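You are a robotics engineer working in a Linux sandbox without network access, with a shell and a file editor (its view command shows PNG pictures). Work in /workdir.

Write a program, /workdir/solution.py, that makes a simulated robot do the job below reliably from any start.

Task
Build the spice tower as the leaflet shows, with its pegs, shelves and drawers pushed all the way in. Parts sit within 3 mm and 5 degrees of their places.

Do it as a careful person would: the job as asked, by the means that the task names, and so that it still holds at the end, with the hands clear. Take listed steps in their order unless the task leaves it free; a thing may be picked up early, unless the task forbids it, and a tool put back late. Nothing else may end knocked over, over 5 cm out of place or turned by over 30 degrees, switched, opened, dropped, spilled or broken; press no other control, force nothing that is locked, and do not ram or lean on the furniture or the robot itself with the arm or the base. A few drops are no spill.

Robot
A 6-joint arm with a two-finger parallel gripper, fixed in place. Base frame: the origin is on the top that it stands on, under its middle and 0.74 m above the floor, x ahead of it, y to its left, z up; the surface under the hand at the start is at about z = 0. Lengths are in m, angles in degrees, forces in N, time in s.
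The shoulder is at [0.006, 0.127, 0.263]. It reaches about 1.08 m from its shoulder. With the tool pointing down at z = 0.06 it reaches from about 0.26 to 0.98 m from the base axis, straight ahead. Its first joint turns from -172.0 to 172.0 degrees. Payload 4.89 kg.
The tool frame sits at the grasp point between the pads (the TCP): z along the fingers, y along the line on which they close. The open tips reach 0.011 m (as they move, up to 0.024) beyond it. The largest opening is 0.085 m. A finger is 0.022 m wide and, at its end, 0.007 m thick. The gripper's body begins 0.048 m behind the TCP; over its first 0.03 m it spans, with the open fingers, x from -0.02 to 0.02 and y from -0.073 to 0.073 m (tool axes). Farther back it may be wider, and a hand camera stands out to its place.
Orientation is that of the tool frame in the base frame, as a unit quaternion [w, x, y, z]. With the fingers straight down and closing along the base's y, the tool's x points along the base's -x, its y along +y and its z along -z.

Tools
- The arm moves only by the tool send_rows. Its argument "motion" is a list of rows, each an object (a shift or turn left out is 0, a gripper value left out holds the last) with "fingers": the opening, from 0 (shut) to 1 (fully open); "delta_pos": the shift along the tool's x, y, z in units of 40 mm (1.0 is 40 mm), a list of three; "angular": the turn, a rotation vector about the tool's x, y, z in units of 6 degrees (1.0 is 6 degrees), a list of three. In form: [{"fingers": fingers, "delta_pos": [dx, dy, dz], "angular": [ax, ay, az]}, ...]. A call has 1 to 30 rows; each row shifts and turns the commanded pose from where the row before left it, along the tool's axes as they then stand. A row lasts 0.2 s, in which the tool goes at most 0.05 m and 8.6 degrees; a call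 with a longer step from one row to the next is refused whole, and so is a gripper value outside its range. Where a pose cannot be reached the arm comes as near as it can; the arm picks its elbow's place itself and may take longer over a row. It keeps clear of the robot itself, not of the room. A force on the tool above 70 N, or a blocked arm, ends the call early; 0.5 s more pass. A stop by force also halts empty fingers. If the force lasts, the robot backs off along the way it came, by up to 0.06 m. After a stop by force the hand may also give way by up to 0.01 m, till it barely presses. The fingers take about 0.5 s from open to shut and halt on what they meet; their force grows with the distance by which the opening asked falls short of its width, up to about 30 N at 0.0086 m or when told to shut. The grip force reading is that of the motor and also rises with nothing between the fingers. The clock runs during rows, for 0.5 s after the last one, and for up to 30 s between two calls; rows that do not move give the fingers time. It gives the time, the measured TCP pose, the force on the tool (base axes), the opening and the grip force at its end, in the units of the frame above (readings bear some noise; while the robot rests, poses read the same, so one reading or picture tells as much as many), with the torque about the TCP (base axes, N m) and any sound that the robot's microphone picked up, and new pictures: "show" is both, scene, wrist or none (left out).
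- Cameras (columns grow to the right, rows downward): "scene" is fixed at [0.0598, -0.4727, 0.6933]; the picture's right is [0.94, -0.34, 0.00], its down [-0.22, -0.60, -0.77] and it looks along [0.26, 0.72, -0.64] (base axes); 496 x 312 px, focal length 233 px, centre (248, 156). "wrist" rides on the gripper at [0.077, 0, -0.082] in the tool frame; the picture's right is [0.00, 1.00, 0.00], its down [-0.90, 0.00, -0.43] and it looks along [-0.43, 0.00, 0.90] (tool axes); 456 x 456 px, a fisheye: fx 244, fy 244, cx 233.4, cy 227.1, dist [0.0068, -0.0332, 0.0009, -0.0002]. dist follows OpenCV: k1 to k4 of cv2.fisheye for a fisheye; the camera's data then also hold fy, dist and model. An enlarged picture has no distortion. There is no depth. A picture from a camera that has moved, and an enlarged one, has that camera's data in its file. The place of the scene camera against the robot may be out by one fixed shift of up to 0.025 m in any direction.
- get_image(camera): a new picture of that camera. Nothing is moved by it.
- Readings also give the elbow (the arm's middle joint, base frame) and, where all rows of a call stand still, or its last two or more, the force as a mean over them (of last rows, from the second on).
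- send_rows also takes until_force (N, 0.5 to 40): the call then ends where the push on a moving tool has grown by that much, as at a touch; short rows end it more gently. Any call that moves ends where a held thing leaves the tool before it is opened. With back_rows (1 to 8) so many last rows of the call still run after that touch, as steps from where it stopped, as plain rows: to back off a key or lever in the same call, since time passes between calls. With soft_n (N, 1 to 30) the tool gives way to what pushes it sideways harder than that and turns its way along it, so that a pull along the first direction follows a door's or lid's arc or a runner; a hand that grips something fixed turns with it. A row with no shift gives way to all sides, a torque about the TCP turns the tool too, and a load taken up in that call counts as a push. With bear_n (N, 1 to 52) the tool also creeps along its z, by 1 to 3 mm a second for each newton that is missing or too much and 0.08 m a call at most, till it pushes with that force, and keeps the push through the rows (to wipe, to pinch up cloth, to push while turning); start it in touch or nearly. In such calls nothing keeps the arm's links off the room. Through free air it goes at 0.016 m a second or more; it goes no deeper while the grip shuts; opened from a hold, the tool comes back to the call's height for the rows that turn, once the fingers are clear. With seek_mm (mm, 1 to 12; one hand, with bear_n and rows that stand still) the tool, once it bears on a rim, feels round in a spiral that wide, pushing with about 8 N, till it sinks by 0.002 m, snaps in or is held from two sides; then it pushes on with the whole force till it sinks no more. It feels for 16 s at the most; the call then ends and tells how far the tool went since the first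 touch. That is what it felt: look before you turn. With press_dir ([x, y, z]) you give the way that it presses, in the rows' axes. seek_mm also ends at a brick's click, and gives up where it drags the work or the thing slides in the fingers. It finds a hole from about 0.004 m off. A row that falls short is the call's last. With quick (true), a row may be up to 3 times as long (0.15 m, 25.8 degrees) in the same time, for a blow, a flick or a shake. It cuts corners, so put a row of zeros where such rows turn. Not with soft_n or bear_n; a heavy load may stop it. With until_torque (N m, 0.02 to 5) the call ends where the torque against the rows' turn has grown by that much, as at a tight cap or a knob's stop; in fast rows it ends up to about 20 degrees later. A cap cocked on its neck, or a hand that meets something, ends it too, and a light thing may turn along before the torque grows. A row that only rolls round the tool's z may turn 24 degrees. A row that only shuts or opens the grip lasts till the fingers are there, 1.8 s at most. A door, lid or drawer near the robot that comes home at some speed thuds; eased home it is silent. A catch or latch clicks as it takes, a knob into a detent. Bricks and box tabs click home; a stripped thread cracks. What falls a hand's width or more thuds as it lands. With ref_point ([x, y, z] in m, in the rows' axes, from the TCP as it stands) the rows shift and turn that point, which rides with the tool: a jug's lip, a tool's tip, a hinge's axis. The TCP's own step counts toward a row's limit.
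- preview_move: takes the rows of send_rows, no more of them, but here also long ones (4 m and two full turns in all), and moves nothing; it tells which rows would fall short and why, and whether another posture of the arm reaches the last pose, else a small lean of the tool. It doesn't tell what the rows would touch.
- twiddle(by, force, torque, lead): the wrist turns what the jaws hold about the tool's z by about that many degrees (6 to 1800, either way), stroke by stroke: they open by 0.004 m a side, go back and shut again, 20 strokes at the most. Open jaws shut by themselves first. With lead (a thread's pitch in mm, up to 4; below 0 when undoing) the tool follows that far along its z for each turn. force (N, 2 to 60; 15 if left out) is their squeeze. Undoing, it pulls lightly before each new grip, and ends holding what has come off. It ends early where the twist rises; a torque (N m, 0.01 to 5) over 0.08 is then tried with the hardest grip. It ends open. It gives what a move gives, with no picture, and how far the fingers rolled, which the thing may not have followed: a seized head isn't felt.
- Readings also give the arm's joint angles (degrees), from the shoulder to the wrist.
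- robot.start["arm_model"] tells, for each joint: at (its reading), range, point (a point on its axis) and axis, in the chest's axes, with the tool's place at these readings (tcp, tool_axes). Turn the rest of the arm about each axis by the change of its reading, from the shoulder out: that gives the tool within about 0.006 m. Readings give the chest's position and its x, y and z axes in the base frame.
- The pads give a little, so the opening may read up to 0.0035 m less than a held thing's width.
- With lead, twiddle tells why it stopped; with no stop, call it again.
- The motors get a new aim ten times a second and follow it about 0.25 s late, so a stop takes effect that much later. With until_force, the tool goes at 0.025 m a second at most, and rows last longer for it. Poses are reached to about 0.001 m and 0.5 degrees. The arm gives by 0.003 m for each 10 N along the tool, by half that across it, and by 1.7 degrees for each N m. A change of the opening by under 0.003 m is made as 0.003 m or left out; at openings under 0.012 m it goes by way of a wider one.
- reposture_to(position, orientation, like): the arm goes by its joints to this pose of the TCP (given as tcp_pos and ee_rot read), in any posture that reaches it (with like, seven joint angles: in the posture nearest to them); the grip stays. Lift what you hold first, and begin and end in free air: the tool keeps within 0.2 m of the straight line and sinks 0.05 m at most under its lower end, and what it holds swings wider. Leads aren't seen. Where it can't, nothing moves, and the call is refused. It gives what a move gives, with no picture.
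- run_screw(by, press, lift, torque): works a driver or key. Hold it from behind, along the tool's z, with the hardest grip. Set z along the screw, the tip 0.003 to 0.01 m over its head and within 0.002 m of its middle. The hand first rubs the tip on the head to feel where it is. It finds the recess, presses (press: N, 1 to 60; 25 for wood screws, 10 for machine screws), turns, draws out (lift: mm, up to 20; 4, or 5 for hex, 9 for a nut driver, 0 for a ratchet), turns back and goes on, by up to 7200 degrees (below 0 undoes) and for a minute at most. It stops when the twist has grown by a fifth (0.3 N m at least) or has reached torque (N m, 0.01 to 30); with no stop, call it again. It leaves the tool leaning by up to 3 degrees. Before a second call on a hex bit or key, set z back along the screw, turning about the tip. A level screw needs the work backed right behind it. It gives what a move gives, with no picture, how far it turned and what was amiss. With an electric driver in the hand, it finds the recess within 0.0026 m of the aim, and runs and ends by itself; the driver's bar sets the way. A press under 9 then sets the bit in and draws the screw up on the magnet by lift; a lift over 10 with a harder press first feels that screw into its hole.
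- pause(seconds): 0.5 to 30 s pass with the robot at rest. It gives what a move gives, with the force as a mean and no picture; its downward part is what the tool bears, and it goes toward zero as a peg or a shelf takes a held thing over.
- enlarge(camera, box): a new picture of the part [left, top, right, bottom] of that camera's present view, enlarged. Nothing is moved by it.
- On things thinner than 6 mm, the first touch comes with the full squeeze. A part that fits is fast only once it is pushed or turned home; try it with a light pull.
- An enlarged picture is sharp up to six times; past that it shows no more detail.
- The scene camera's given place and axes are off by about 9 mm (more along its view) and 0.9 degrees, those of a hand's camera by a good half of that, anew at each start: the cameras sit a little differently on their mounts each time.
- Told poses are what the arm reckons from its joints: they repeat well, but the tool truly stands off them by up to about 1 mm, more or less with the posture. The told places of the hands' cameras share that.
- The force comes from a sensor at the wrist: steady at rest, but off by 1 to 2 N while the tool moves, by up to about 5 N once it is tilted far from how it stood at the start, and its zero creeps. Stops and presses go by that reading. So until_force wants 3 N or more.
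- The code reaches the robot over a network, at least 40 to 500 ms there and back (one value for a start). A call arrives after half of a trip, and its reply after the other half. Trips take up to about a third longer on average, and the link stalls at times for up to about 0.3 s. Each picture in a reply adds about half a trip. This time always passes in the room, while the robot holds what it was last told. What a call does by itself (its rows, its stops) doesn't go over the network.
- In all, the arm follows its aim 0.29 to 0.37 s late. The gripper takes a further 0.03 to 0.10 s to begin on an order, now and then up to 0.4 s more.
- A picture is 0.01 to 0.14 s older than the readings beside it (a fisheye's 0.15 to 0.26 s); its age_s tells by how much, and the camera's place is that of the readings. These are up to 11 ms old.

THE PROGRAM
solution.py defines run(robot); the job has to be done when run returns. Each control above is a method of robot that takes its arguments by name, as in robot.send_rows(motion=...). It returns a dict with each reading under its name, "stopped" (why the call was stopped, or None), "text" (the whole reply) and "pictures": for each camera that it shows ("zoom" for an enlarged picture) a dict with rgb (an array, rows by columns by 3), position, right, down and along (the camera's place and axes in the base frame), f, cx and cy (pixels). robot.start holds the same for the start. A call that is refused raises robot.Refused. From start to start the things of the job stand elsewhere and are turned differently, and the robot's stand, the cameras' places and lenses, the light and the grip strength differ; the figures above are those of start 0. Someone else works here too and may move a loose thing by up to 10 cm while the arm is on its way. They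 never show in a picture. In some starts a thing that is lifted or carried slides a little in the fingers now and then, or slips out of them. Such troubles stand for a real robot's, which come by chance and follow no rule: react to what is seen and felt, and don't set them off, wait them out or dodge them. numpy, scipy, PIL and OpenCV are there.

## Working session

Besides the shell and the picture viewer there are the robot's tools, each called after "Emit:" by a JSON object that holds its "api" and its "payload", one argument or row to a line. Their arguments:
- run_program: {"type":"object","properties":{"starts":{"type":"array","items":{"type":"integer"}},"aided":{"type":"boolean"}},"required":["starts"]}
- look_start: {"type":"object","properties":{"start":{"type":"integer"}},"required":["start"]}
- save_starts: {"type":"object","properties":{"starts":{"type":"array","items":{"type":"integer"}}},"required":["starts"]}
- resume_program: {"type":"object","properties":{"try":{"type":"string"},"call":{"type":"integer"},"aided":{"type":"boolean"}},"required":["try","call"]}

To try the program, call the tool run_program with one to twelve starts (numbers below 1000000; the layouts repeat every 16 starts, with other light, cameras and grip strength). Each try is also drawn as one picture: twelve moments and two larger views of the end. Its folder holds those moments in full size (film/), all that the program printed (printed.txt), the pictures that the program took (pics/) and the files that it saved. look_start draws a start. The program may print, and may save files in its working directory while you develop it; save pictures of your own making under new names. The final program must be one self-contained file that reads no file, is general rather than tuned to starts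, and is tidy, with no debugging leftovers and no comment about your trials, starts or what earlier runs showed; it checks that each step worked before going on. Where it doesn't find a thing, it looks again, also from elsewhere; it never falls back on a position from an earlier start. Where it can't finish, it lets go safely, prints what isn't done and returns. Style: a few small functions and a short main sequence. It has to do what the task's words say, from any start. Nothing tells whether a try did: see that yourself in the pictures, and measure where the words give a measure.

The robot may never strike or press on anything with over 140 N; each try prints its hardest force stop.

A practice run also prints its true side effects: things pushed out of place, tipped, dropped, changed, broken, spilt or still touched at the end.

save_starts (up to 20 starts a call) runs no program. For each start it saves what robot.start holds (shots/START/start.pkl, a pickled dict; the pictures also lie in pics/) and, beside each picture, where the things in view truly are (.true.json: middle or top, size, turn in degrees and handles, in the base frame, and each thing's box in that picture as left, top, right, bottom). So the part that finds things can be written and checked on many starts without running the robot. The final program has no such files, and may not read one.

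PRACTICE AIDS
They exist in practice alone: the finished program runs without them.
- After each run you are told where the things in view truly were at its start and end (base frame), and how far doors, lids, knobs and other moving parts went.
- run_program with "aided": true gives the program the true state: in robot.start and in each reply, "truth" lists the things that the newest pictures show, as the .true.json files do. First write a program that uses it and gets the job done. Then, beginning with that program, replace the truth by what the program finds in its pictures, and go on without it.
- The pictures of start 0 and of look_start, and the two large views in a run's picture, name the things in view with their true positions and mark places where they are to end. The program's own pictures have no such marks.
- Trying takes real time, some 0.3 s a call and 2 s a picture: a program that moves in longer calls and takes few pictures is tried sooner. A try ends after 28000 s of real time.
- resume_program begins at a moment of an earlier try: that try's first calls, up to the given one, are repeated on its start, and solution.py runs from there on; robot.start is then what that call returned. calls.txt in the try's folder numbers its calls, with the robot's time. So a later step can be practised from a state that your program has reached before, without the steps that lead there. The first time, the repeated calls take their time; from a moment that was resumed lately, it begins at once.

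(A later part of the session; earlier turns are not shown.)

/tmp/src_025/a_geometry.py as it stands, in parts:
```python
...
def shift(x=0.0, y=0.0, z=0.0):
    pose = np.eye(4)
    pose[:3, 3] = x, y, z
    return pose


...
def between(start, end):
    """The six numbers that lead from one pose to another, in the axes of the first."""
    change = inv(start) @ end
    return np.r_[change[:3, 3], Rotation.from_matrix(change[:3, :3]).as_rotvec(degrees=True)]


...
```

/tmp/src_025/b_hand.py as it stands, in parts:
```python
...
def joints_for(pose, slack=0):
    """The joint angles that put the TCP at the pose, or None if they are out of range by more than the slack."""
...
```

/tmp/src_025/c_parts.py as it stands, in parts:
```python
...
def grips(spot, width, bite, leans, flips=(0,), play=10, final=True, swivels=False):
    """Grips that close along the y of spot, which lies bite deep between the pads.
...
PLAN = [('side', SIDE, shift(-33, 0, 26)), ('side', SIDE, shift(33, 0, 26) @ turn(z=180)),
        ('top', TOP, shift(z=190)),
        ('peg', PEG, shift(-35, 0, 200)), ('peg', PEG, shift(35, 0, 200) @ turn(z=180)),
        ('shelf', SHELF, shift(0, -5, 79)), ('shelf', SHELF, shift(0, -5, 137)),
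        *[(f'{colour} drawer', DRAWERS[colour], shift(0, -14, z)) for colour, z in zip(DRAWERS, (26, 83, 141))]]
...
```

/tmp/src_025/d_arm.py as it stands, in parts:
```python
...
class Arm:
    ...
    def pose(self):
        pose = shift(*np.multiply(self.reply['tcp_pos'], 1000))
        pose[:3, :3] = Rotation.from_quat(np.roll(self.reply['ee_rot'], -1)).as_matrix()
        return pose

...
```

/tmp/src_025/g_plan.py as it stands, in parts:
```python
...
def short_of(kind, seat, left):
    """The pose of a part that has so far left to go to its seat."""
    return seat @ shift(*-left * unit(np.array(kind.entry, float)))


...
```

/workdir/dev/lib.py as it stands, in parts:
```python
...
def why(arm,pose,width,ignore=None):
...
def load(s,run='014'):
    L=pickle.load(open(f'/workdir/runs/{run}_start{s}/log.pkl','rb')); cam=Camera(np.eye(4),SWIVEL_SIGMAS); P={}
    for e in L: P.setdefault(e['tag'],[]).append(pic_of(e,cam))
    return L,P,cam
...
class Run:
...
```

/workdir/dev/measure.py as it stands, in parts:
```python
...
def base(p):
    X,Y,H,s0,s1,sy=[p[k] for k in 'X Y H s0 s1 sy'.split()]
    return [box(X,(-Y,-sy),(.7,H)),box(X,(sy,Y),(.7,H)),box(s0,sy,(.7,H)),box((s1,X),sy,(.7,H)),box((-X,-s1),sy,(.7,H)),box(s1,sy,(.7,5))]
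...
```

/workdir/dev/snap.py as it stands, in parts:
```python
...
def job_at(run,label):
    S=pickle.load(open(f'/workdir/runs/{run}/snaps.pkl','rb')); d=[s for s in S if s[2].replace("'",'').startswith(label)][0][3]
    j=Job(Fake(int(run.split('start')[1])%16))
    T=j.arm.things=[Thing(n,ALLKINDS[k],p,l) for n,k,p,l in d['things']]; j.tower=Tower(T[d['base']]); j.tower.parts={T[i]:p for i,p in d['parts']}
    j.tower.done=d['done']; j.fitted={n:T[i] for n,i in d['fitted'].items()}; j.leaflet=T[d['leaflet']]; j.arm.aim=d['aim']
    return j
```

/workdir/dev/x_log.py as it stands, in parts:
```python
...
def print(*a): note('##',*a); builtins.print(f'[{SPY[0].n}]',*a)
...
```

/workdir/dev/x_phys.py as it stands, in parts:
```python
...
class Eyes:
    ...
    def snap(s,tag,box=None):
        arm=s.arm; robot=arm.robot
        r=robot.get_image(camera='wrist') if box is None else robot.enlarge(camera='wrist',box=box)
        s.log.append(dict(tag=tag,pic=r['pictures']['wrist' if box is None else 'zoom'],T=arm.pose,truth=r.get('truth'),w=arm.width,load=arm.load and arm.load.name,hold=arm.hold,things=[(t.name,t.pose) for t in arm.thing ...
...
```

```bash
cd /workdir; cat dev/r.sh; cat dev/x_log.py | head -90; python3 dev/sum.py 028 2>&1 | cut -c1-260 | head -60
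```

```text
# r.sh run from to [width]
awk -v a=$2 -v b=$3 '{n=substr($1,2)+0; if(n>=a&&n<=b) print}' runs/$1/log.txt | sed 's/  */ /g; s/\.\([ ]\|\]\)/\1/g' | cut -c1-${4:-150}


import pickle, sys, time, builtins
np.set_printoptions(precision=1,suppress=True,linewidth=200)
LOG=[]; TXT=[]; TAG=['']; SPY=[None]
NAMES={'spice tower base':'base','grooved side':'side','tower top':'top','locking peg':'peg','sliding shelf':'shelf','green spice drawer':'green drawer','yellow spice drawer':'yellow drawer','blue spice drawer':'blue drawer','spice tower leaflet':'leaflet','tower drawer board':'drawer board','tower panel board':'panel board'}
def note(*a):
    s=SPY[0]; TXT.append(f"[{s.n} p{len(LOG)-1} t{s.last['time']:.0f}] "+' '.join(f'{x:.2f}' if isinstance(x,(float,np.floating)) else str(x) for x in a))
def print(*a): note('##',*a); builtins.print(f'[{SPY[0].n}]',*a)
class Spy:
    "records pictures (and truth, when aided)"
    def __init__(s,robot): s.r=robot; s.start=robot.start; s.Refused=robot.Refused; s.last=robot.start; s.truth=robot.start.get('truth'); s.arm=None; s.n=0
    def __getattr__(s,n):
        def call(**k):
            r=getattr(s.r,n)(**k); s.n+=1
            if 'tcp_pos' in r:
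                s.last=r
                if r['stopped'] or r.get('sound'): note('   stop',(r['stopped'] or '')[:60],r.get('sound'))
                if 'until_force' in k and TAG[0]=='ease': EASE.append(r)
            if n in('get_image','enlarge'):
                s.truth=r.get('truth'); a=s.arm; pic=dict(list(r['pictures'].values())[0]); pic['rgb']=cv2.imencode('.png',pic['rgb'])[1]
                LOG.append(dict(tag=TAG[0],pic=pic,T=a.pose,aim=a.aim,w=a.width,truth=s.truth,load=a.load and a.load.name,hold=a.hold,things=[(t.name,t.pose,t.lost) for t in a.things],time=s.last['time'],lens=JOB[0].eyes.camera.lens,done=JOB[0].tower and JOB[0].tower.done))
            return r
        return call
JOB=[None]; EASE=[]; FITS=[]; RATES=[]
def vs(name,kind,pose):
    c=[t for t in SPY[0].truth or [] if NAMES.get(t['name'])==name]
    if not c: return '(no truth)'
    m=apply(pose,kind.shape.middle); t=min(c,key=lambda t:norm(np.array(t['centre'])*1000-m))
    return f"err{m-np.array(t['centre'])*1000} tilt {np.degrees(np.arccos(np.clip(pose[2,2],-1,1))):.1f}/{t['tilt']}"
def wrap(owner,name,after,before=None):
    f=owner[name] if isinstance(owner,dict) else getattr(owner,name)
    def g(*a,**k):
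        old=TAG[0]; TAG[0]=name; pre=before(*a) if before else None; n=len(FITS); r='EXC'
        try: r=f(*a,**k); return r
        finally:
            TAG[0]=old
            try: after(r,pre,FITS[n:],*a)
            except Exception as e: note('logfail',name,repr(e))
    if isinstance(owner,dict): owner[name]=g
    else: setattr(owner,name,g)
_fit=fit
def fit(*a): m=_fit(*a); FITS.append(round(100*float(m.support))+round(m.seen,2)); return m
_recognise=recognise
def recognise(*a): r=_recognise(*a); RATES.append([round(float(x),2) for x,_ in r[:1]]); return r
G=globals()
wrap(Eyes,'spot',lambda r,p,F,e,t,pl:note(' spot',t.name,r,RATES[-1],pl.round(),vs(t.name,t.kind,t.pose) if r else ''))
wrap(Eyes,'find_front',lambda r,p,F,e,t:note(' front',heading(t.pose),[u['yaw'] for u in SPY[0].truth or [] if NAMES.get(u['name'])=='base']))
wrap(Eyes,'confirm',lambda r,p,F,e,t:note(' confirm',t.name,F,between(p,t.pose),vs(t.name,t.kind,t.pose)),lambda e,t:t.pose)
wrap(Eyes,'measure_hold',lambda r,p,F,e:note(' hold',F,between(shift(),e.arm.hold@e.arm.grip.pose),vs(e.arm.load.name,e.arm.load.kind,e.arm.pose@e.arm.hold)))
wrap(Eyes,'measure_tower',lambda r,p,F,e,t,*a:note(' tower',F,between(p,t.base.pose),vs('base',BASE,t.base.pose)),lambda e,t,*a:t.base.pose)
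wrap(Eyes,'find_tower',lambda r,p,F,e,t:note('## find_tower',between(p,t.base.pose)),lambda e,t:t.base.pose)
wrap(Eyes,'inspect',lambda r,p,F,e,t,u:note(' inspect',u.name,F[-2:],u in t.parts and between(PLAN[[k for k,v in JOB[0].fitted.items() if v is u][0]][2],t.parts[u]),vs(u.name,u.kind,u.pose)))
wrap(G,'ease',lambda r,p,F,arm,poses,*a:note(' ease',r,'off',between(arm.aim,arm.pose),'F',*[(np.array(x['contact_force'])-p[1])@arm.aim[:3,:3] for x in EASE[p[0]:]]),lambda arm,*a:(len(EASE),arm.force))
for n in ('take',): wrap(G,n,lambda *a:None,lambda arm,e,t,g:note('take',t.name,t.kind.grips.index(g)))
for n in ('lay_down','insert','push_home'): wrap(G,n,lambda r,p,F,arm,*a:note(' done w',arm.width),lambda *a,n=n:note(n))
wrap(Job,'discover',lambda r,p,F,j,n,k,*a:note(' discover',n,RATES[-1],r!='EXC' and vs(n,k,r.pose)))
wrap(G,'calibrate_on_base',lambda r,p,F,c,P,b:note(' calib',len(P),r[1],between(shift(),c.lens@inv(LENS@turn(z=90))),vs('base',BASE,r[0])))
wrap(G,'calibrate_on_pads',lambda r,p,F,c,P:note(' pads',F,np.array(c.gains)*100,between(shift(),c.lens@inv(LENS@turn(z=90)))))
wrap(Job,'fit_part',lambda *a:None,lambda j,n:note('STEP',n,PLAN[n][0],'cpu',time.process_time()))
import io,base64
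ALLKINDS=[BASE,SIDE,TOP,PEG,SHELF,LEAFLET,STAND,*DRAWERS.values(),*BOARDS.values(),*PACKED_BOARDS.values()]
def snapshot(j):
    T=j.arm.things; ix=lambda t:T.index(t) if t in T else None
    return dict(things=[(t.name,ALLKINDS.index(t.kind),t.pose,t.lost) for t in T],base=ix(j.tower.base),parts=[(ix(t),p) for t,p in j.tower.parts.items()],
        fitted={n:ix(t) for n,t in j.fitted.items()},done=j.tower.done,leaflet=ix(j.leaflet),home=j.leaflet_home,lens=j.eyes.camera.lens,gains=j.eyes.camera.gains,aim=j.arm.aim)
def restore(j,d):
    T=j.arm.things=[Thing(n,ALLKINDS[k],p,l) for n,k,p,l in d['things']]; j.tower=Tower(T[d['base']]); j.tower.parts={T[i]:p for i,p in d['parts']}
    j.tower.done=d['done']; j.fitted={n:T[i] for n,i in d['fitted'].items()}; j.leaflet=T[d['leaflet']]; j.leaflet_home=d['home']; j.eyes.camera.lens=d['lens']; j.eyes.camera.sigmas=ARM_SIGMAS; j.eyes.camera.gains=d.get('gains',(1,1,1)); j.arm.aim=d['aim']
SNAPS=[]; COUNT=[0]; STATE=[None]
_persist=Job.persist
def persist(j,action,*a,**k):
    COUNT[0]+=1
    if STATE[0] and COUNT[0]<STATE[0][1]: return
    if j.tower and not j.arm.load: SNAPS.append((SPY[0].n,COUNT[0],action.__name__+str([getattr(x,'name',x) for x in a]),snapshot(j)))
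    return _persist(j,action,*a,**k)
Job.persist=persist
_init=Job.__init__
def init(s,robot):
    if STATE[0]:
        robot.n=STATE[0][0]+1; robot.last=robot.start=robot.r.send_rows(motion=[{}],show='wrist'); robot.truth=robot.start.get('truth')
    _init(s,robot); JOB[0]=s; robot.arm=s.arm
    if STATE[0]: restore(s,STATE[0][3])
Job.__init__=init
_run=run
def run(robot):
    SPY[0]=Spy(robot)
    try: _run(SPY[0])
    except Exception as e:
        import traceback; note(traceback.format_exc()); builtins.print(traceback.format_exc(limit=-2))
== 028_start1 [551 p166 t1213] END cpu 193.96 regrips 2 pushes 9 dba0.48 dle0.57 dpa0.43 ddr0.4 conf33 hold33 towe29 insp36
   si1.7 si0.7 to1.0 pe1.9 pe1.1 sh1.0 sh1.0 gr1.4 ye1.6 bl1.6
  [73 p35] logfail spot TypeError('<lambda>() takes 6 positional arguments but 7 were given')
  [99 p44] logfail spot TypeError('<lambda>() takes 6 positional arguments but 7 were given')
  [125 p53] logfail spot TypeError('<lambda>() takes 6 positional arguments but 7 were given')
  [550 p166] ## The tower is built.
== 028_start3 [763 p228 t1755] END cpu 296.42 regrips 8 pushes 10 dba0.45 dle0.6 dpa0.43 ddr0.41 conf25 hold16 towe26 insp5
   si1.4 si1.1 to1.4 pe0.7 pe1.9 sh1.0 sh1.0 gr1.9 ye1.9 bl1.9
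  [73 p35] logfail spot TypeError('<lambda>() takes 6 positional arguments but 7 were given')
  [91 p42] hold [12.62, 13.6, 13.6, 13.62, 16.61] [-1. 0.2 2. 0. 0. -0. ] err[ 1.6 2.3 -1.2] tilt 15.2/15
  [101 p44] logfail spot TypeError('<lambda>() takes 6 positional arguments but 7 were given')
  [201 p78] tower [19.15, 35.14] [ 9.1 0.3 0.5 0. 0.1 -0. ] err[-2.2 8.1 0.2] tilt 0.1/0
  [223 p81] inspect peg [5.34, 0.33] False err[ 21.5 44.4 200.9] tilt 0.1/90
  [223 p81] ## Setback: the peg is not in its place.
  [227 p83] logfail spot TypeError('<lambda>() takes 6 positional arguments but 7 were given')
  [282 p98] logfail spot TypeError('<lambda>() takes 6 positional arguments but 7 were given')
  [282 p98] ## find_tower [-0.1 -0.2 1.1 -0. -0.1 -0.1]
  ... 15 more
== 028_start9 [558 p167 t1240] END cpu 235.78 regrips 21 pushes 7 dba0.47 dle0.58 dpa0.4 ddr0.39 conf33 hold30 towe27 insp30
   si0.9 si0.6 to0.0 pe1.1 pe1.1 sh0.3 sh0.3 gr1.0 ye1.0 BLUE DRAWER[ -0.7 -94.1   3. ]
  [73 p35] logfail spot TypeError('<lambda>() takes 6 positional arguments but 7 were given')
  [100 p44] logfail spot TypeError('<lambda>() takes 6 positional arguments but 7 were given')
  [127 p53] logfail spot TypeError('<lambda>() takes 6 positional arguments but 7 were given')
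  [148 p59] logfail spot TypeError('<lambda>() takes 6 positional arguments but 7 were given')
  [409 p129] stop stopped in row 24: the held thing left the tool; the command None
  [409 p129] ## Setback: the green drawer slipped out of the fingers.
  [413 p131] logfail spot TypeError('<lambda>() takes 6 positional arguments but 7 were given')
  [442 p139] tower [32.04, 36.05] [ 0.5 -6.3 -0.8 0. 0. 0.4] err[ 1.9 -6.7 -1.3] tilt 0.0/0
  [494 p150] logfail spot TypeError('<lambda>() takes 6 positional arguments but 7 were given')
  ... 20 more
== 028_start14 [1460 p434 t2884] END cpu 427.92 regrips 38 pushes 10 dba0.48 dle0.61 dpa0.4 ddr0.44 conf1 hold27 towe25 insp29
   si1.3 si0.6 to1.4 pe0.8 pe2.1 sh1.2 sh1.2 gr1.4 ye1.4 bl1.9
  [27 p11] confirm leaflet [37.32] [-0.7 0.7 0. 0.1 -0.1 0.1] err[-4.9 1. 0.5] tilt 0.6/0
  [32 p13] hold [43.4, 48.32, 43.4, 43.4, 47.4] [ 0.3 0.1 -6.8 -0.3 -0.4 -0.1] err[-3.7 3. 7.8] tilt 0.6/1
  [34 p13] stop stopped in row 4: the force on the tool changed by as much a None
  [96 p43] logfail spot TypeError('<lambda>() takes 6 positional arguments but 7 were given')
  [125 p52] logfail spot TypeError('<lambda>() takes 6 positional arguments but 7 were given')
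  [152 p61] logfail spot TypeError('<lambda>() takes 6 positional arguments but 7 were given')
  [217 p82] stop stopped in row 10: the held thing left the tool; the command None
  [217 p82] ## Setback: the top slipped out of the fingers.
  [221 p84] logfail spot TypeError('<lambda>() takes 6 positional arguments but 7 were given')
  ... 79 more
== 028_start49 [571 p172 t1222] END cpu 195.48 regrips 3 pushes 9 dba0.48 dle0.57 dpa0.42 ddr0.42 conf32 hold17 towe25 insp34
   si1.5 si1.1 to1.0 pe1.0 pe2.0 sh1.4 sh1.0 gr1.4 ye1.7 bl1.7
  [73 p35] logfail spot TypeError('<lambda>() takes 6 positional arguments but 7 were given')
  [99 p44] logfail spot TypeError('<lambda>() takes 6 positional arguments but 7 were given')
  [125 p53] logfail spot TypeError('<lambda>() takes 6 positional arguments but 7 were given')
  [175 p69] ease 0.21 [0.2 3.9 1.3 1.1 1.9]
  [232 p87] ease 0.18 [1. 1. 0.7 1. 2. ]
  [270 p97] ease 0.18 [0.4 0.6 1.3 0.7 2.4]
  [339 p113] hold [4.47, 3.52, 4.48, 4.48, 17.47] [ 0. 0. 0. -0. 0. -0.] err[-0.9 0.6 16.3] tilt 0.5/12
  [339 p113] ## Setback: the shelf did not come up as it should.
  [350 p116] logfail spot TypeError('<lambda>() takes 6 positional arguments but 7 were given')
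  ... 1 more
== 028_start50 [585 p186 t1491] END cpu 238.61 regrips 4 pushes 7 dba0.51 dle0.55 dpa0.38 ddr0.4 conf26 hold19 towe27 insp30
   si0.5 si0.5 to0.0 pe2.0 pe1.0 sh1.0 sh0.0 gr1.0 ye1.0 bl1.0
  [45 p21] spot peg False [0.21] [ 53. -683. 9.] 
  [49 p23] spot peg False [0.19] [ 338. -688. 18.] 
  [53 p25] spot peg False [0.23] [ 390. -669. 14.] 
  [57 p27] logfail spot TypeError('<lambda>() takes 6 positional arguments but 7 were given')
```

```bash
cd /workdir; sed -i 's/lambda r,p,F,e,t,pl:note/lambda r,p,F,e,t,pl,*a:note/' dev/x_log.py; for d in runs/028_*; do sed -i '/logfail/d' $d/log.txt; done; python3 dev/sum.py 028 2>&1 | grep -A1 '^==' | grep -v '^--' | cut -c1-200; dev/r.sh 028_start9 535 555 | head -14;  dev/r.sh 028_start1025 525 566 | head -24
```

```text
== 028_start1 [551 p166 t1213] END cpu 193.96 regrips 2 pushes 9 dba0.48 dle0.57 dpa0.43 ddr0.4 conf33 hold33 towe29 insp36
   si1.7 si0.7 to1.0 pe1.9 pe1.1 sh1.0 sh1.0 gr1.4 ye1.6 bl1.6
== 028_start3 [763 p228 t1755] END cpu 296.42 regrips 8 pushes 10 dba0.45 dle0.6 dpa0.43 ddr0.41 conf25 hold16 towe26 insp5
   si1.4 si1.1 to1.4 pe0.7 pe1.9 sh1.0 sh1.0 gr1.9 ye1.9 bl1.9
== 028_start9 [558 p167 t1240] END cpu 235.78 regrips 21 pushes 7 dba0.47 dle0.58 dpa0.4 ddr0.39 conf33 hold30 towe27 insp30
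   si0.9 si0.6 to0.0 pe1.1 pe1.1 sh0.3 sh0.3 gr1.0 ye1.0 BLUE DRAWER[ -0.7 -94.1   3. ]
== 028_start14 [1460 p434 t2884] END cpu 427.92 regrips 38 pushes 10 dba0.48 dle0.61 dpa0.4 ddr0.44 conf1 hold27 towe25 insp29
   si1.3 si0.6 to1.4 pe0.8 pe2.1 sh1.2 sh1.2 gr1.4 ye1.4 bl1.9
== 028_start49 [571 p172 t1222] END cpu 195.48 regrips 3 pushes 9 dba0.48 dle0.57 dpa0.42 ddr0.42 conf32 hold17 towe25 insp34
   si1.5 si1.1 to1.0 pe1.0 pe2.0 sh1.4 sh1.0 gr1.4 ye1.7 bl1.7
== 028_start50 [585 p186 t1491] END cpu 238.61 regrips 4 pushes 7 dba0.51 dle0.55 dpa0.38 ddr0.4 conf26 hold19 towe27 insp30
   si0.5 si0.5 to0.0 pe2.0 pe1.0 sh1.0 sh0.0 gr1.0 ye1.0 bl1.0
== 028_start51 [622 p186 t1460] END cpu 217.27 regrips 5 pushes 9 dba0.48 dle0.55 dpa0.38 ddr0.38 conf23 hold6 towe27 insp30
   si1.2 si1.3 to1.0 pe1.5 pe1.4 sh0.9 sh0.9 gr1.1 ye1.7 bl1.1
== 028_start59 [720 p283 t2292] END cpu 602.37 regrips 3 pushes 1 dba0.49 dle0.53 dpa0.4 ddr0.44 conf32 hold32 towe33 insp35
   si0.6 si0.6 to0.0 pe1.1 PEG[-71.1  -0.1   0. ] SHELF[-104.3  230.8  -55. ] SHELF[-104.3  230.8 -113. ] GREEN DRAWER[ 41.  263.2 -17. ] YELLOW DRAWER[ 79.1 397.4 -76. ] BLUE DRAWER[  20.5  177.1 -13
== 028_start1021 [586 p182 t1324] END cpu 196.41 regrips 3 pushes 9 dba0.49 dle0.47 dpa0.4 ddr0.42 conf30 hold20 towe31 insp31
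   si0.6 si1.1 to0.0 pe1.1 pe1.1 sh0.3 sh0.3 gr1.3 ye1.0 bl1.0
== 028_start1025 [569 p176 t1428] END cpu 248.98 regrips 21 pushes 6 dba0.45 dle0.55 dpa0.43 ddr0.4 conf4 hold19 towe22 insp27
   si0.5 si1.1 to0.0 pe1.0 pe2.0 sh1.0 sh1.0 gr1.7 ye1.0 BLUE DRAWER[  2. -93.   3.]
== 028_start1046 [593 p184 t1304] END cpu 257.22 regrips 3 pushes 9 dba0.43 dle0.53 dpa0.38 ddr0.37 conf20 hold19 towe5 insp21
   si0.7 si0.8 to0.0 pe0.4 pe1.2 sh0.1 sh0.1 gr1.0 ye1.0 bl1.0
== 028_start1051 [600 p187 t1389] END cpu 208.00 regrips 4 pushes 8 dba0.47 dle0.59 dpa0.39 ddr0.45 conf1 hold28 towe29 insp26
   si1.3 si0.6 to1.0 pe0.8 PEG[2.1 1.1 0. ] sh1.0 sh1.0 gr1.9 ye1.6 bl1.9
[537 p160 t1171] tower [39.24, 39.24] [-0.2 1 1 -0.1 -0 -0.1] err[ 1 -2.1 -0.2] tilt 0.2/0
[537 p160 t1171] tower [35.21, 35.21] [ 0.9 1.8 -0.7 0.1 -0.1 0.3] err[ 1.7 -0.2 -0.9] tilt 0.1/0
[537 p160 t1171] inspect yellow drawer [39.2, 39.2] [ 0.3 -0.4 0.4 -0.3 0.4 -0.2] err[ 1.5 1 -0.5] tilt 0.4/0
[537 p160 t1171] STEP 9 blue drawer cpu 208.74
[537 p160 t1171] take blue drawer 0
[540 p161 t1177] confirm blue drawer [42.39] [ 0.3 0.6 -0.4 0.1 0.1 0.1] err[-0.9 -0.2 -1.3] tilt 0.1/0
[542 p161 t1182] ease -0.65 off [-0.2 0.3 0.4 0.1 -0 0 ] F [ 0.2 0.1 -0.3]
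[543 p162 t1182] confirm blue drawer [38.3] [-0.5 0.4 0.6 -0.4 -0 -0 ] err[-1.5 -0.7 -0.8] tilt 0.3/0
[546 p163 t1186] hold [34.28, 34.28, 40.26, 40.27, 39.26] [-0.9 0.1 -0.6 -0.1 0.4 -0.1] err[-0.7 -0.6 -0.4] tilt 0.3/0
[546 p163 t1186] insert
[549 p164 t1200] tower [43.19, 43.19] [-0.4 -1.8 -1 -0.2 0.1 -0.1] err[ 1.4 -2 -1.9] tilt 0.2/0
[550 p165 t1200] hold [18.24, 28.25, 29.2, 27.2, 41.17] [-2.5 0.1 2.2 0.1 4.1 -0.1] err[ 1.1 2.1 -1.3] tilt 4.1/4
[552 p166 t1204] hold [42.16, 42.16, 42.16, 42.16, 41.16] [-2.6 0 2.2 0 4.5 -0 ] err[ 0.8 2.6 -1.7] tilt 0.5/0
[553 p167 t1204] tower [40.17, 41.17] [ 0.2 0.3 0.6 0.1 -0 -0 ] err[ 1.6 -1.7 -1.3] tilt 0.1/0
[527 p163 t1307] tower [35.24, 35.24] [-0 -0.5 1.2 -0.2 -0.1 -0.6] err[ 0.1 -2.2 0.1] tilt 0.3/0
[527 p163 t1307] tower [33.21, 34.21] [-0.1 2.2 -0.4 0.3 0.1 0.4] err[ 0.1 -0.1 -0.4] tilt 0.1/0
[527 p163 t1307] inspect yellow drawer [31.15, 31.16] [-0.2 0.8 -0.1 0 -0.1 0.1] err[-0.1 2.2 -0.5] tilt 0.2/0
[527 p163 t1307] STEP 9 blue drawer cpu 215.07
[527 p163 t1307] take blue drawer 0
[530 p164 t1314] confirm blue drawer [40.39] [-0 0.2 -0.4 0 0 -0.1] err[-0.7 -0.5 -1.2] tilt 0.2/0
[532 p164 t1320] ease 0.12 off [-0 -0.1 -0.1 -0.1 0 0.1] F [0.1 0.7 1.2]
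[533 p165 t1320] confirm blue drawer [38.3] [ 0 0.4 0.5 -0.4 0 0.1] err[-1.2 -0.5 -0.7] tilt 0.3/0
[536 p166 t1326] hold [0.25, 15.35, 5.27, 15.17, 19.18] [-0 0 -0 0 0 0] err[-4.7 -0.1 23 ] tilt 0.4/0
[536 p166 t1326] ## Setback: the blue drawer did not come up as it should.
[536 p166 t1326] lay_down
[538 p167 t1330] hold [4.22, 11.36, 3.24, 12.17, 20.35] [14.4 -0 16.2 0.1 1.7 0.2] err[-1.6 -0.3 0.1] tilt 1.9/1
[541 p167 t1336] ease 2.24 off [ 0 0 -0 -0 0 0] F [-0.9 -0.1 -0.9] [-3.2 -0.2 -2.8]
[543 p167 t1340] done w 76.00
[543 p167 t1340] STEP 9 blue drawer cpu 217.57
[547 p169 t1348] take blue drawer 0
[550 p170 t1356] confirm blue drawer [40.4] [-0.2 0.3 -0.4 0.3 0.1 0.1] err[-0.6 -0.6 -1.1] tilt 0.2/0
[552 p170 t1362] ease 0.73 off [ 0.4 0.1 -0.4 0.1 0.3 0.1] F [ 0 -0.1 -0.1]
[553 p171 t1362] confirm blue drawer [36.31] [ 0 0.5 0.2 -0.4 0.1 -0 ] err[-1.2 -0.5 -0.8] tilt 0.3/0
[556 p172 t1367] hold [35.29, 36.28, 37.27, 37.27, 41.27] [-1.9 -0 1.3 -0.2 0.2 -0 ] err[-2.5 -0.4 -0.8] tilt 0.3/0
[556 p172 t1367] insert
[560 p173 t1385] tower [39.19, 40.19] [ 0.1 -1.2 -0.2 -0.2 -0 0 ] err[ 0.2 -1.3 -0.5] tilt 0.2/0
[561 p174 t1385] hold [34.24, 35.25, 33.24, 33.24, 33.24] [-1.9 -0 1.5 -0.2 2 -0.3] err[-0.3 2.5 -0.8] tilt 2.0/2
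[563 p175 t1389] hold [29.24, 27.23, 29.24, 28.24, 37.18] [-3.3 -0.2 3.3 -0.5 4.4 0.2] err[ 0.2 3.3 -2.9] tilt 2.5/0
```

```bash
cd /workdir; cat dev/snap.py; sed -n 1,200p dev/lib.py | grep -n "def \|class " ; sed -n '/^def why(/,/^def /p' dev/lib.py; sed -n '/^class Run/,/^def /p' dev/lib.py
```

```text
"exec after lib: job_at(run, label) -> Job restored from a snapshot"
exec(open('/workdir/dev/lib.py').read())
ALLKINDS=[BASE,SIDE,TOP,PEG,SHELF,LEAFLET,STAND,*DRAWERS.values(),*BOARDS.values(),*PACKED_BOARDS.values()]
def job_at(run,label):
    S=pickle.load(open(f'/workdir/runs/{run}/snaps.pkl','rb')); d=[s for s in S if s[2].replace("'",'').startswith(label)][0][3]
    j=Job(Fake(int(run.split('start')[1])%16))
    T=j.arm.things=[Thing(n,ALLKINDS[k],p,l) for n,k,p,l in d['things']]; j.tower=Tower(T[d['base']]); j.tower.parts={T[i]:p for i,p in d['parts']}
    j.tower.done=d['done']; j.fitted={n:T[i] for n,i in d['fitted'].items()}; j.leaflet=T[d['leaflet']]; j.arm.aim=d['aim']
    return j
2:def _load(g):
7:def tile(ims,cols,path='/workdir/view/a.png'):
14:def survey_dir(l): return f'/workdir/runs/010_start{l}' if l<4 else f'/workdir/runs/011_start{l+16}'
15:def layout(l):
22:def why(arm,pose,width,ignore=None):
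38:def why_take(arm,t,pose,k):
44:def survey_log(l): return pickle.load(open(survey_dir(l)+'/log.pkl','rb'))
45:class Fake:
46:    def __init__(s,l): s.start=pickle.load(open(f'/workdir/shots/{l}/start.pkl','rb'))
47:def pic_of(e,cam):
49:def overlay(p,items,others=(),sc=1.0,colour=(0,255,255)):
56:def perr(shape,a,b,sym=()):
61:def load(s,run='014'):
65:def middles(s,run='014'):
73:def show(res,kind,tr,n=3):
82:def hues(t): return t@HUES
83:class Run:
84:    def __init__(s,d,mult=None):
87:    def pic(s,i,cam=None):
93:    def things(s,i): return [Thing(n,{**KINDS,'stand':STAND}[n],p,l) for n,p,l in s.L[i]['things']]
94:    def truth(s,i,name): return [t for t in s.L[i]['truth'] or [] if NAMES.get(t['name'])==name]
95:def plan_view(things,centre,marks=(),half=330,px=450):
def why(arm,pose,width,ignore=None):
    q=joints_for(pose)
    if q is None:
        R=JOINT_RANGES.copy(); JOINT_RANGES[:]=[-999,999]; q=joints_for(pose); JOINT_RANGES[:]=R
        return f'ik{None if q is None else [(i+1,round(v)) for i,v in enumerate(q) if not R[i,0]<=v<=R[i,1]]}'
    g=arm.clearance(pose,width,ignore)
    if g>0: return ''
    T=arm.things; out=[]; H=globals()['SAFE_HEIGHT']; globals()['SAFE_HEIGHT']=-1e4
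    for t in [None]+T:
        if t is ignore and t: continue
        arm.things=[t] if t else []
        h=arm.clearance(pose,width)
        if h<=0: out.append(f"{t.name if t else 'table'}{h:.0f}")
        if h<=0 and not t: break
    arm.things=T; globals()['SAFE_HEIGHT']=H
    return ','.join(out) or f'zone{g:.0f}' 
def why_take(arm,t,pose,k):
class Run:
    def __init__(s,d,mult=None):
        s.L=pickle.load(open(f'/workdir/runs/{d}/log.pkl','rb')); s.mult=mult; s.gains=np.ones(3)
        if s.L and s.L[0]['tag']=='': c=Camera(None,None); calibrate_on_table(c,[s.pic(i) for i in range(3)]); s.gains=c.gains
    def pic(s,i,cam=None):
        e=s.L[i]
        if e['pic']['rgb'].ndim<3:
            e['pic']['rgb']=cv2.imdecode(e['pic']['rgb'],1)
            if s.mult is not None: e['pic']['rgb']=(e['pic']['rgb']*np.array(s.mult)).clip(0,255).astype(np.uint8)
        return pic_of(e,cam or Camera(e['lens'] if 'lens' in e else e['error']@LENS@turn(z=90),ARM_SIGMAS,s.gains))
    def things(s,i): return [Thing(n,{**KINDS,'stand':STAND}[n],p,l) for n,p,l in s.L[i]['things']]
    def truth(s,i,name): return [t for t in s.L[i]['truth'] or [] if NAMES.get(t['name'])==name]
def plan_view(things,centre,marks=(),half=330,px=450):
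```

```bash
cd /workdir; cat > /tmp/a.py <<'EOF'
exec(open('/workdir/dev/snap.py').read())
np.set_printoptions(precision=1,suppress=True,linewidth=200)
for run,i in (('028_start9',166),('028_start1025',175)):
    j=job_at(run,'fit_part[9]'); R=Run(run); e=R.L[i+1]; arm=j.arm
    thing=[t for t in arm.things if t.name=='blue drawer'][0]; seat=j.tower.base.pose@PLAN[9][2]
    for nm,gp in (('nom',thing.kind.grips[0].pose),('g1',thing.kind.grips[1].pose),('real',inv(e['hold']))):
        k=thing.kind; s=shift(z=k.lift)@seat
        print(run,nm,[(far,why(arm,short_of(k,s,far)@gp,68,thing)) for far in (23,36,83,92,123)], joints_for(short_of(k,s,123)@gp,30), [why(arm,short_of(k,s,36)@gp@shift(z=-b),76,thing) for b in (0,30,60)])
EOF
python3 /tmp/a.py
```

```text
Traceback (most recent call last):
  File "/tmp/a.py", line 4, in <module>
    j=job_at(run,'fit_part[9]'); R=Run(run); e=R.L[i+1]; arm=j.arm
  File "<string>", line 5, in job_at
IndexError: list index out of range
```

```bash
cd /workdir; python3 -c "
import pickle;print([s[2] for s in pickle.load(open('runs/028_start9/snaps.pkl','rb'))])"; sed -i "s/'fit_part\[9\]'/'g[9]'/" /tmp/a.py; python3 /tmp/a.py
```

```text
['clear_leaflet[]', "find_parts['panel board']", "find_parts['drawer board']", 'set_base[]', 'lay_out[]', 'g[0]', 'g[1]', 'g[2]', 'g[3]', 'g[4]', 'g[5]', 'g[6]', 'g[7]', 'g[8]', 'g[9]']
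028_start9 nom [(23, ''), (36, ''), (83, ''), (92, ''), (123, '')] [ -68.5   67.2   22.1   55.8   79.2 -164.4] ['', '', '']
028_start9 g1 [(23, ''), (36, ''), (83, ''), (92, ''), (123, '')] [ -67.6   56.5   42.    74.9   81.7 -162. ] ['', '', '']
028_start9 real [(23, ''), (36, ''), (83, ''), (92, ''), (123, 'ik[(3, 0)]')] [ -68.8   78.4    0.    40.4   78.2 -165.5] ['', '', '']
028_start1025 nom [(23, ''), (36, ''), (83, ''), (92, ''), (123, '')] [ -75.2   71.    14.2   51.    82.  -168.6] ['', '', '']
028_start1025 g1 [(23, ''), (36, ''), (83, ''), (92, ''), (123, '')] [ -74.6   58.    39.    72.7   83.8 -166.8] ['', '', '']
028_start1025 real [(23, ''), (36, ''), (83, ''), (92, ''), (123, 'ik[(3, 0)]')] [ -75.6   78.4    0.    39.9   81.  -169.8] ['', '', '']
```

```bash
cd /workdir; dev/r.sh 028_start59 183 216 190| grep -v STEP | head -24; dev/r.sh 028_start59 298 315 190 | head; echo; dev/r.sh 028_start1021 288 318 190 | grep -v STEP| tail -22
```

```text
[186 p73 t572] tower [42.48, 42.48] [-1 -0.1 -0 0.1 0.1 -0.1] err[-0.4 0.8 -0.2] tilt 0.1/0
[186 p73 t572] tower [47.37, 47.37] [ 0.5 0 -0 -0 -0.1 0.3] err[-0.3 0.3 -0.2] tilt 0.0/0
[186 p73 t572] inspect side [47.46, 47.46] [-0.1 -0.3 0 0.1 0 -0.1] err[ 0.1 -0.6 -0.7] tilt 0.1/0
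[186 p73 t572] take top 0
[189 p74 t579] confirm top [43.56] [-0.3 -0.2 -0.6 -0.1 -0.3 -0 ] err[-0.3 0.2 -0.5] tilt 0.6/0
[191 p74 t583] ease 59.96 off [ 0 -0 -0 -0 -0 -0] F [0.2 0 0.1]
[193 p74 t587] ## Setback: the fingers met something on their way to the top.
[197 p76 t595] take top 0
[200 p77 t604] confirm top [43.56] [ 0.4 -0.2 -0.6 -0.2 -0.2 -0.1] err[-0.8 -0 -0.6] tilt 0.4/0
[202 p77 t607] ease 59.82 off [-0 0 0 -0 -0 0] F [-0.5 -0.4 -0 ]
[204 p77 t611] ## Setback: the fingers met something on their way to the top.
[208 p79 t619] take top 1
[212 p80 t635] confirm top [42.56] [-0.2 -0 -0.4 -0.1 0.2 -0.3] err[-0.5 0 -0.5] tilt 0.4/0
[214 p80 t638] ease 60.56 off [ 0 0 0 0 -0 -0] F [-0 -0.1 0 ]
[216 p80 t642] ## Setback: the fingers met something on their way to the top.
[298 p101 t846] ## Setback: the fingers met something on their way to the top.
[298 p101 t846] STEP 2 top cpu 179.92
[302 p103 t858] take top 6
[305 p104 t867] confirm top [42.57] [ 0.4 -0.1 -0.6 -0.2 -0.2 -0.1] err[-0.7 -0.3 -0.6] tilt 0.4/0
[307 p104 t874] ease -0.40 off [ 0.3 0 0.2 -0.1 0.1 -0.1] F [-0.3 -0.1 0.1]
[308 p105 t874] confirm top [43.5] [ 0.3 -0 -0.5 -0.2 -0.1 0.1] err[-0.9 -0.5 -1.1] tilt 0.4/0
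[311 p106 t878] hold [39.46, 39.46, 39.46, 39.46, 39.46] [-0.4 0.2 0.2 0.3 -0.2 -0 ] err[-0.6 -0.2 -1.3] tilt 0.4/0
[311 p106 t878] insert
[313 p107 t884] tower [44.15, 44.15] [-0.1 0.4 -0.1 0 0 -0.1] err[ 0.1 0.5 -0.3] tilt 0.0/0
[314 p108 t884] hold [0.46, 37.47, 11.46, 0.46, 36.47] [ 2.5 0.3 11.5 -0.3 -0.4 0.1] err[ 0.7 -0.8 -1.6] tilt 0.5/1

[289 p102 t711] tower [44.24, 44.24] [-0.1 0.2 -0.6 0.1 -0 -0.1] err[ 0.3 1.2 -0.9] tilt 0.0/0
[289 p102 t711] tower [43.3, 43.3] [ 0.5 1.4 -0.2 0.1 -0 -0.2] err[ 1.6 0.8 -1.1] tilt 0.2/0
[289 p102 t711] inspect peg [44.41, 43.42] [-0.6 0.1 -0.2 0 -0 0.1] err[ 0.7 0.7 -1.4] tilt 0.2/0
[289 p102 t711] take shelf 1
[292 p103 t718] confirm shelf [49.61] [ 0.1 0.4 0.4 0.4 -0 -0 ] err[0 0.7 0.1] tilt 0.8/0
[294 p103 t724] ease 3.74 off [ 0 0 0 -0 0 -0] F [0 0 0.3]
[296 p103 t727] ## Setback: the fingers met something on their way to the shelf.
[300 p105 t734] take shelf 1
[303 p106 t741] confirm shelf [49.61] [-0.1 -0 0.4 0.5 -0 0 ] err[-0 0.6 -0.1] tilt 0.7/0
[305 p106 t747] ease 4.62 off [-0 -0 -0 0 0 -0] F [-0 0.2 0.1]
[307 p106 t750] ## Setback: the fingers met something on their way to the shelf.
[311 p108 t757] take shelf 2
[314 p109 t764] confirm shelf [48.61] [ 0.3 0.1 0.2 0.5 -0.1 0 ] err[ 0.4 0.5 -0.1] tilt 0.6/0
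[316 p109 t769] ease 0.17 off [-0 0.1 -0.1 -0 0.1 -0.1] F [ 0.7 -0 -0.3]
[317 p110 t769] confirm shelf [47.43] [-0.1 -0.2 0.1 -0.4 -0 0 ] err[ 0.2 0.4 -0 ] tilt 0.2/0
```

```bash
cd /workdir; ls runs/028_start59 | head; sed -n 186,196p runs/028_start59/calls.txt | cut -c1-220; cat > /tmp/a.py <<'EOF'
exec(open('/workdir/dev/snap.py').read())
np.set_printoptions(precision=1,suppress=True,linewidth=200)
for run,idx in (('028_start59',(74,75,77,80,104,105)),('028_start1021',(103,106,109,110))):
  R=Run(run)
  for i in idx:
    e=R.L[i]; print(run,i,e['tag'],e['T'][:3,3],joints_for(e['T'],30),between(e['aim'],e['T']))
R=Run('028_start1051')
for i,e in enumerate(R.L):
    if e['tag']=='confirm' and i<90: print(i,e['T'][:3,3],joints_for(e['T'],30))
EOF
python3 /tmp/a.py
```

```text
calls.txt
film
film.png
log.pkl
log.txt
pics
printed.txt
snaps.pkl
solution.py
186 573.0 s enlarge
187 575.4 s send_rows
188 579.4 s send_rows
189 579.9 s enlarge
190 581.6 s send_rows
191 583.0 s send_rows
192 584.5 s send_rows
193 587.0 s send_rows
194 590.0 s send_rows
195 590.6 s enlarge
196 594.6 s send_rows
028_start59 74 confirm [  27.2 -490.2  107.2] [-109.9   19.   124.8  144.3   89.5   37.5] [-0.2  0.4  0.4 -0.1 -0.  -0.1]
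028_start59 75 spot [  79.7 -471.1  179.7] [-91.7  11.1 129.2 150.8 114.4  66.1] [-0.2  0.1 -0.3 -0.   0.   0.1]
028_start59 77 confirm [  27.1 -489.2  108.1] [-109.9   18.9  124.7  143.8   89.7   37.7] [ 0.  -0.1 -0.2  0.1  0.   0. ]
028_start59 80 confirm [  27.  -489.4  107.9] [-109.9   18.9  124.7  143.8   89.7 -142.1] [ 0.   0.  -0.1 -0.1 -0.   0.1]
028_start59 104 confirm [  42.2 -480.1  105.5] [-103.1   19.3  132.3  162.8  100.2   43.5] [-0.4  0.  -0.  -0.  -0.  -0. ]
028_start59 105 confirm [  30.  -488.5   46.2] [-104.4   29.8  131.8  173.1   99.9   42.2] [ 0.3  0.   0.2 -0.1  0.1 -0.1]
028_start1021 103 confirm [ 648.  -392.6   88.8] [ -49.5   47.5   74.6  107.    76.1 -137.9] [ 0.4  0.1 -0.2 -0.1 -0.  -0. ]
028_start1021 106 confirm [ 648.1 -391.6   89.1] [ -49.5   47.2   75.3  107.7   76.  -137.8] [ 0.   0.  -0.2  0.1 -0.  -0. ]
028_start1021 109 confirm [ 648.3 -393.7   96.5] [ -49.9   47.6   73.2  104.3   75.2 -138.6] [-0.3 -0.1 -0.3 -0.   0.  -0.1]
028_start1021 110 confirm [ 649.6 -371.6   40.2] [ -48.8   50.6   77.2  111.4   74.5 -137.6] [-0.   0.1 -0.1 -0.   0.1 -0.1]
10 [380.3 -45.5 315. ] [-11.  -23.5 134.6 118.7 119.  -15. ]
11 [378.7 -72.  263.4] [-16.  -19.3 141.3 131.6 118.5 -20.1]
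46 [ 450.4 -544.9  134.1] [-61.6  58.6  46.8  65.4 101.9 166.3]
47 [ 374.4 -438.7   99.5] [-68.8  24.8 116.9 142.   89.8  -0.3]
48 [ 374.3 -437.8   39.7] [-68.8  32.3 118.  150.6  89.9  -0.7]
55 [ 492.8 -387.4  133.3] [-40.3  36.1  95.7 114.4 128.1 117.4]
56 [ 202.4 -380.5  121.9] [-66.3  22.7 123.2 123.5 130.4 -56.8]
57 [ 159.5 -380.1   78.4] [-71.3  27.4 129.3 139.2 131.9 -63.9]
65 [ 202.5 -329.6  121.6] [-63.5  18.7 129.3 123.9 129.4 -54. ]
66 [ 160.5 -328.9   78.8] [-68.8  24.1 135.  138.7 131.2 -60.4]
74 [  41.8 -480.7  105.4] [-103.3   19.3  132.3  162.9   99.8   43.3]
75 [  28.7 -489.8   46.5] [-104.3   29.9  131.4  172.5  100.3   42.2]
83 [ 220.5 -477.1   94.9] [-86.8  22.  122.7 144.7  90.1 155.5]
84 [ 221.  -476.7   34. ] [-86.7  30.5 123.9 154.2  90.1 155.5]
```

```bash
cd /workdir; cp solution.py /tmp/sol_028.py; cat > solution.py <<'EOF'
def run(robot):
    r=robot.send_rows(motion=[{}]); print(r['tcp_pos'],r['joint angles'] if 'joint angles' in r else r.keys())
    print(robot.preview_move(motion=[{'delta_pos':[0,0,0.25]}]*6)['text'][:900])
    r=robot.send_rows(motion=[{'delta_pos':[0,0,0.25]}]*2+[{}]*2); print(r['stopped'],r['text'][:900])
    r=robot.send_rows(motion=[{'delta_pos':[0,0,0.111]}]*9+[{}]*4,until_force=6); print(r['stopped'],r['text'][:900])
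EOF
```

```text
(no output)
```

Emit:
{"api": "resume_program", "payload": {
  "try": "runs/028_start59",
  "call": 189,
  "aided": true
}}

```text
start 59: the program ran to its end; ended at 585 s after 4 calls; force stops 0; side effects: none; picture: runs/029_start59/film.png
truly, at the start (base frame, m): spice tower base middle [0.375, -0.437, 0.013], turned -158.0 degrees; grooved side middle [0.104, -0.327, 0.051], turned 89.0 degrees; locking peg middle [0.214, -0.46, 0.017], turned -62.0 degrees; sliding shelf middle [0.587, -0.307, 0.024], turned -10.0 degrees; grooved side middle [0.103, -0.379, 0.051], turned 89.0 degrees; locking peg middle [0.144, -0.454, 0.017], turned -31.0 degrees; sliding shelf middle [0.696, -0.327, 0.024], turned -10.0 degrees; tower top middle [0.028, -0.49, 0.027], turned 32.0 degrees; green spice drawer middle [0.617, -0.451, 0.032], turned -10.0 degrees; yellow spice drawer middle [0.753, -0.482, 0.03], turned 96.0 degrees; blue spice drawer middle [0.53, -0.435, 0.032], turned -10.0 degrees; spice tower leaflet middle [0.383, -0.125, 0.133], turned 2.0 degrees; tower drawer board middle [0.628, -0.389, 0.01], turned -10.0 degrees; tower panel board middle [0.103, -0.419, 0.012], turned -1.0 degrees
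truly, at the end (base frame, m): spice tower base middle [0.367, -0.423, 0.013], turned -87.0 degrees; grooved side middle [0.369, -0.455, 0.118], turned -87.0 degrees; locking peg middle [0.214, -0.46, 0.017], turned -62.0 degrees; sliding shelf middle [0.587, -0.307, 0.024], turned -10.0 degrees; grooved side middle [0.365, -0.39, 0.118], turned 93.0 degrees; locking peg middle [0.144, -0.454, 0.017], turned -31.0 degrees; sliding shelf middle [0.696, -0.327, 0.024], turned -10.0 degrees; tower top middle [0.028, -0.49, 0.027], turned 32.0 degrees; green spice drawer middle [0.617, -0.451, 0.032], turned -10.0 degrees; yellow spice drawer middle [0.753, -0.482, 0.03], turned 96.0 degrees; blue spice drawer middle [0.53, -0.435, 0.032], turned -10.0 degrees; tower panel board middle [0.103, -0.419, 0.012], turned -1.0 degrees; water bottle middle [-0.36, -0.4, 0.167], turned -180.0 degrees
[0.0273, -0.4903, 0.1074] [-109.9, 19.0, 0.0, 124.8, 144.3, 89.5, 37.5]
would fall short: row 1, 2, 3, 4, 5, 6 (row 1: the arm would meet the robot's body; short by 0.01 m and 0.0 degrees; no clear posture reaches the last pose from here; it does with the tool turned by [13.0, 8.0, 0.0] degrees about the base axes)
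None time: 583.3
tcp_pos: [0.0273, -0.4903, 0.1074]
ee_rot: [0.006, 0.96, 0.281, 0.001]
contact_force: [-0.2, -0.5, -0.3]
ft_torque: [0.08, -0.02, 0.03]
grip_width: 0.0421
grasp_force: 0.1
joint angles: [-109.9, 19.0, 0.0, 124.7, 144.3, 89.5, 37.5]
elbow: [0.0189, -0.1331, 0.6649]
out of reach, approached as far as the arm can: row 1 (row 1: the arm would meet the robot's body; short by 0.01 m and 0.0 degrees)
joints allow a turn about the tool's z of: [0.0, -210.0]
chest position: [-0.0001, 0.0002, 0.2629]
chest axes: [[1.0, 0.0, 0.0], [0.0, 1.0, 0.0], [0.0, 0.0, 1.0]]
None time: 584.7
tcp_pos: [0.0273, -0.4903, 0.1074]
ee_rot: [0.006, 0.96, 0.281, 0.001]
contact_force: [-0.1, -0.4, -0.3]
ft_torque: [0.06, 0.0, 0.03]
grip_width: 0.0421
grasp_force: 0.1
joint angles: [-109.9, 19.0, 0.0, 124.8, 144.3, 89.5, 37.5]
elbow: [0.0189, -0.1331, 0.6649]
out of reach, approached as far as the arm can: row 1 (row 1: the arm would meet the robot's body; short by 0.004 m and 0.0 degrees)
joints allow a turn about the tool's z of: [0.0, -210.0]
chest position: [-0.0001, 0.0002, 0.2629]
chest axes: [[1.0, 0.0, 0.0], [0.0, 1.0, 0.0], [0.0, 0.0, 1.0]]
```

Emit:
{"api": "resume_program", "payload": {
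  "try": "runs/028_start1021",
  "call": 292,
  "aided": true
}}

```text
start 1021: the program ran to its end; ended at 725 s after 4 calls; force stops 0; side effects: ch side0 is still touched; picture: runs/030_start1021/film.png
truly, at the start (base frame, m): spice tower base middle [0.452, -0.362, 0.013], turned -118.0 degrees; grooved side middle [0.21, -0.338, 0.051], turned 90.0 degrees; locking peg middle [0.263, -0.469, 0.017], turned -59.0 degrees; sliding shelf middle [0.652, -0.329, 0.024], turned -3.0 degrees; grooved side middle [0.21, -0.39, 0.051], turned 90.0 degrees; locking peg middle [0.333, -0.502, 0.017], turned 111.0 degrees; sliding shelf middle [0.762, -0.335, 0.024], turned -3.0 degrees; tower top middle [0.13, -0.533, 0.027], turned -148.0 degrees; green spice drawer middle [0.699, -0.468, 0.032], turned -3.0 degrees; yellow spice drawer middle [0.852, -0.343, 0.029], turned 180.0 degrees; blue spice drawer middle [0.611, -0.463, 0.032], turned -3.0 degrees; spice tower leaflet middle [0.499, -0.134, 0.133], turned 0.0 degrees; tower drawer board middle [0.703, -0.405, 0.01], turned -3.0 degrees; tower panel board middle [0.21, -0.43, 0.012], turned 0.0 degrees
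truly, at the end (base frame, m): spice tower base middle [0.459, -0.437, 0.013], turned -87.0 degrees; grooved side middle [0.461, -0.469, 0.117], turned -87.0 degrees; locking peg middle [0.457, -0.399, 0.209], turned 93.0 degrees; sliding shelf middle [0.652, -0.329, 0.024], turned -3.0 degrees; grooved side middle [0.457, -0.403, 0.118], turned 93.0 degrees; locking peg middle [0.461, -0.471, 0.209], turned -87.0 degrees; sliding shelf middle [0.762, -0.335, 0.024], turned -3.0 degrees; tower top middle [0.459, -0.436, 0.209], turned -87.0 degrees; green spice drawer middle [0.699, -0.468, 0.032], turned -3.0 degrees; yellow spice drawer middle [0.852, -0.343, 0.029], turned 180.0 degrees; blue spice drawer middle [0.611, -0.463, 0.032], turned -3.0 degrees; tower drawer board middle [0.703, -0.405, 0.01], turned -3.0 degrees; spice tower leaflet middle [0.583, -0.134, 0.133], turned 0.0 degrees; tower panel board middle [0.21, -0.43, 0.012], turned 0.0 degrees
[0.6482, -0.3926, 0.0887] [-49.5, 47.5, 0.0, 74.7, 107.0, 76.1, -137.9]
every row is in reach
None time: 721.8
tcp_pos: [0.6488, -0.3859, 0.07]
ee_rot: [0.128, -0.675, 0.717, 0.122]
contact_force: [0.0, -2.0, 2.2]
mean force: [-0.08, -2.26, 1.92]
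ft_torque: [0.15, 0.02, 0.02]
grip_width: 0.0804
grasp_force: 0.0
joint angles: [-49.1, 48.5, 0.0, 76.0, 109.4, 76.0, -137.5]
elbow: [0.2739, -0.2361, 0.545]
joints allow a turn about the tool's z of: [310.0, -30.0]
chest position: [-0.0, 0.0, 0.263]
chest axes: [[1.0, 0.0, 0.0], [0.0, 1.0, 0.0], [0.0, 0.0, 1.0]]
None time: 725.2
tcp_pos: [0.6503, -0.3735, 0.0357]
ee_rot: [0.128, -0.675, 0.717, 0.12]
contact_force: [-0.4, -2.2, 1.6]
mean force: [-0.45, -2.32, 1.54]
ft_torque: [0.21, -0.05, 0.0]
grip_width: 0.0804
grasp_force: 0.0
joint angles: [-48.4, 50.5, 0.0, 78.3, 114.3, 75.8, -136.7]
elbow: [0.2832, -0.24, 0.533]
joints allow a turn about the tool's z of: [310.0, -30.0]
the forearm leant on something, up to 19 N
chest position: [-0.0001, 0.0001, 0.263]
chest axes: [[1.0, 0.0, 0.0003], [0.0, 1.0, -0.0003], [-0.0003, 0.0003, 1.0]]
```

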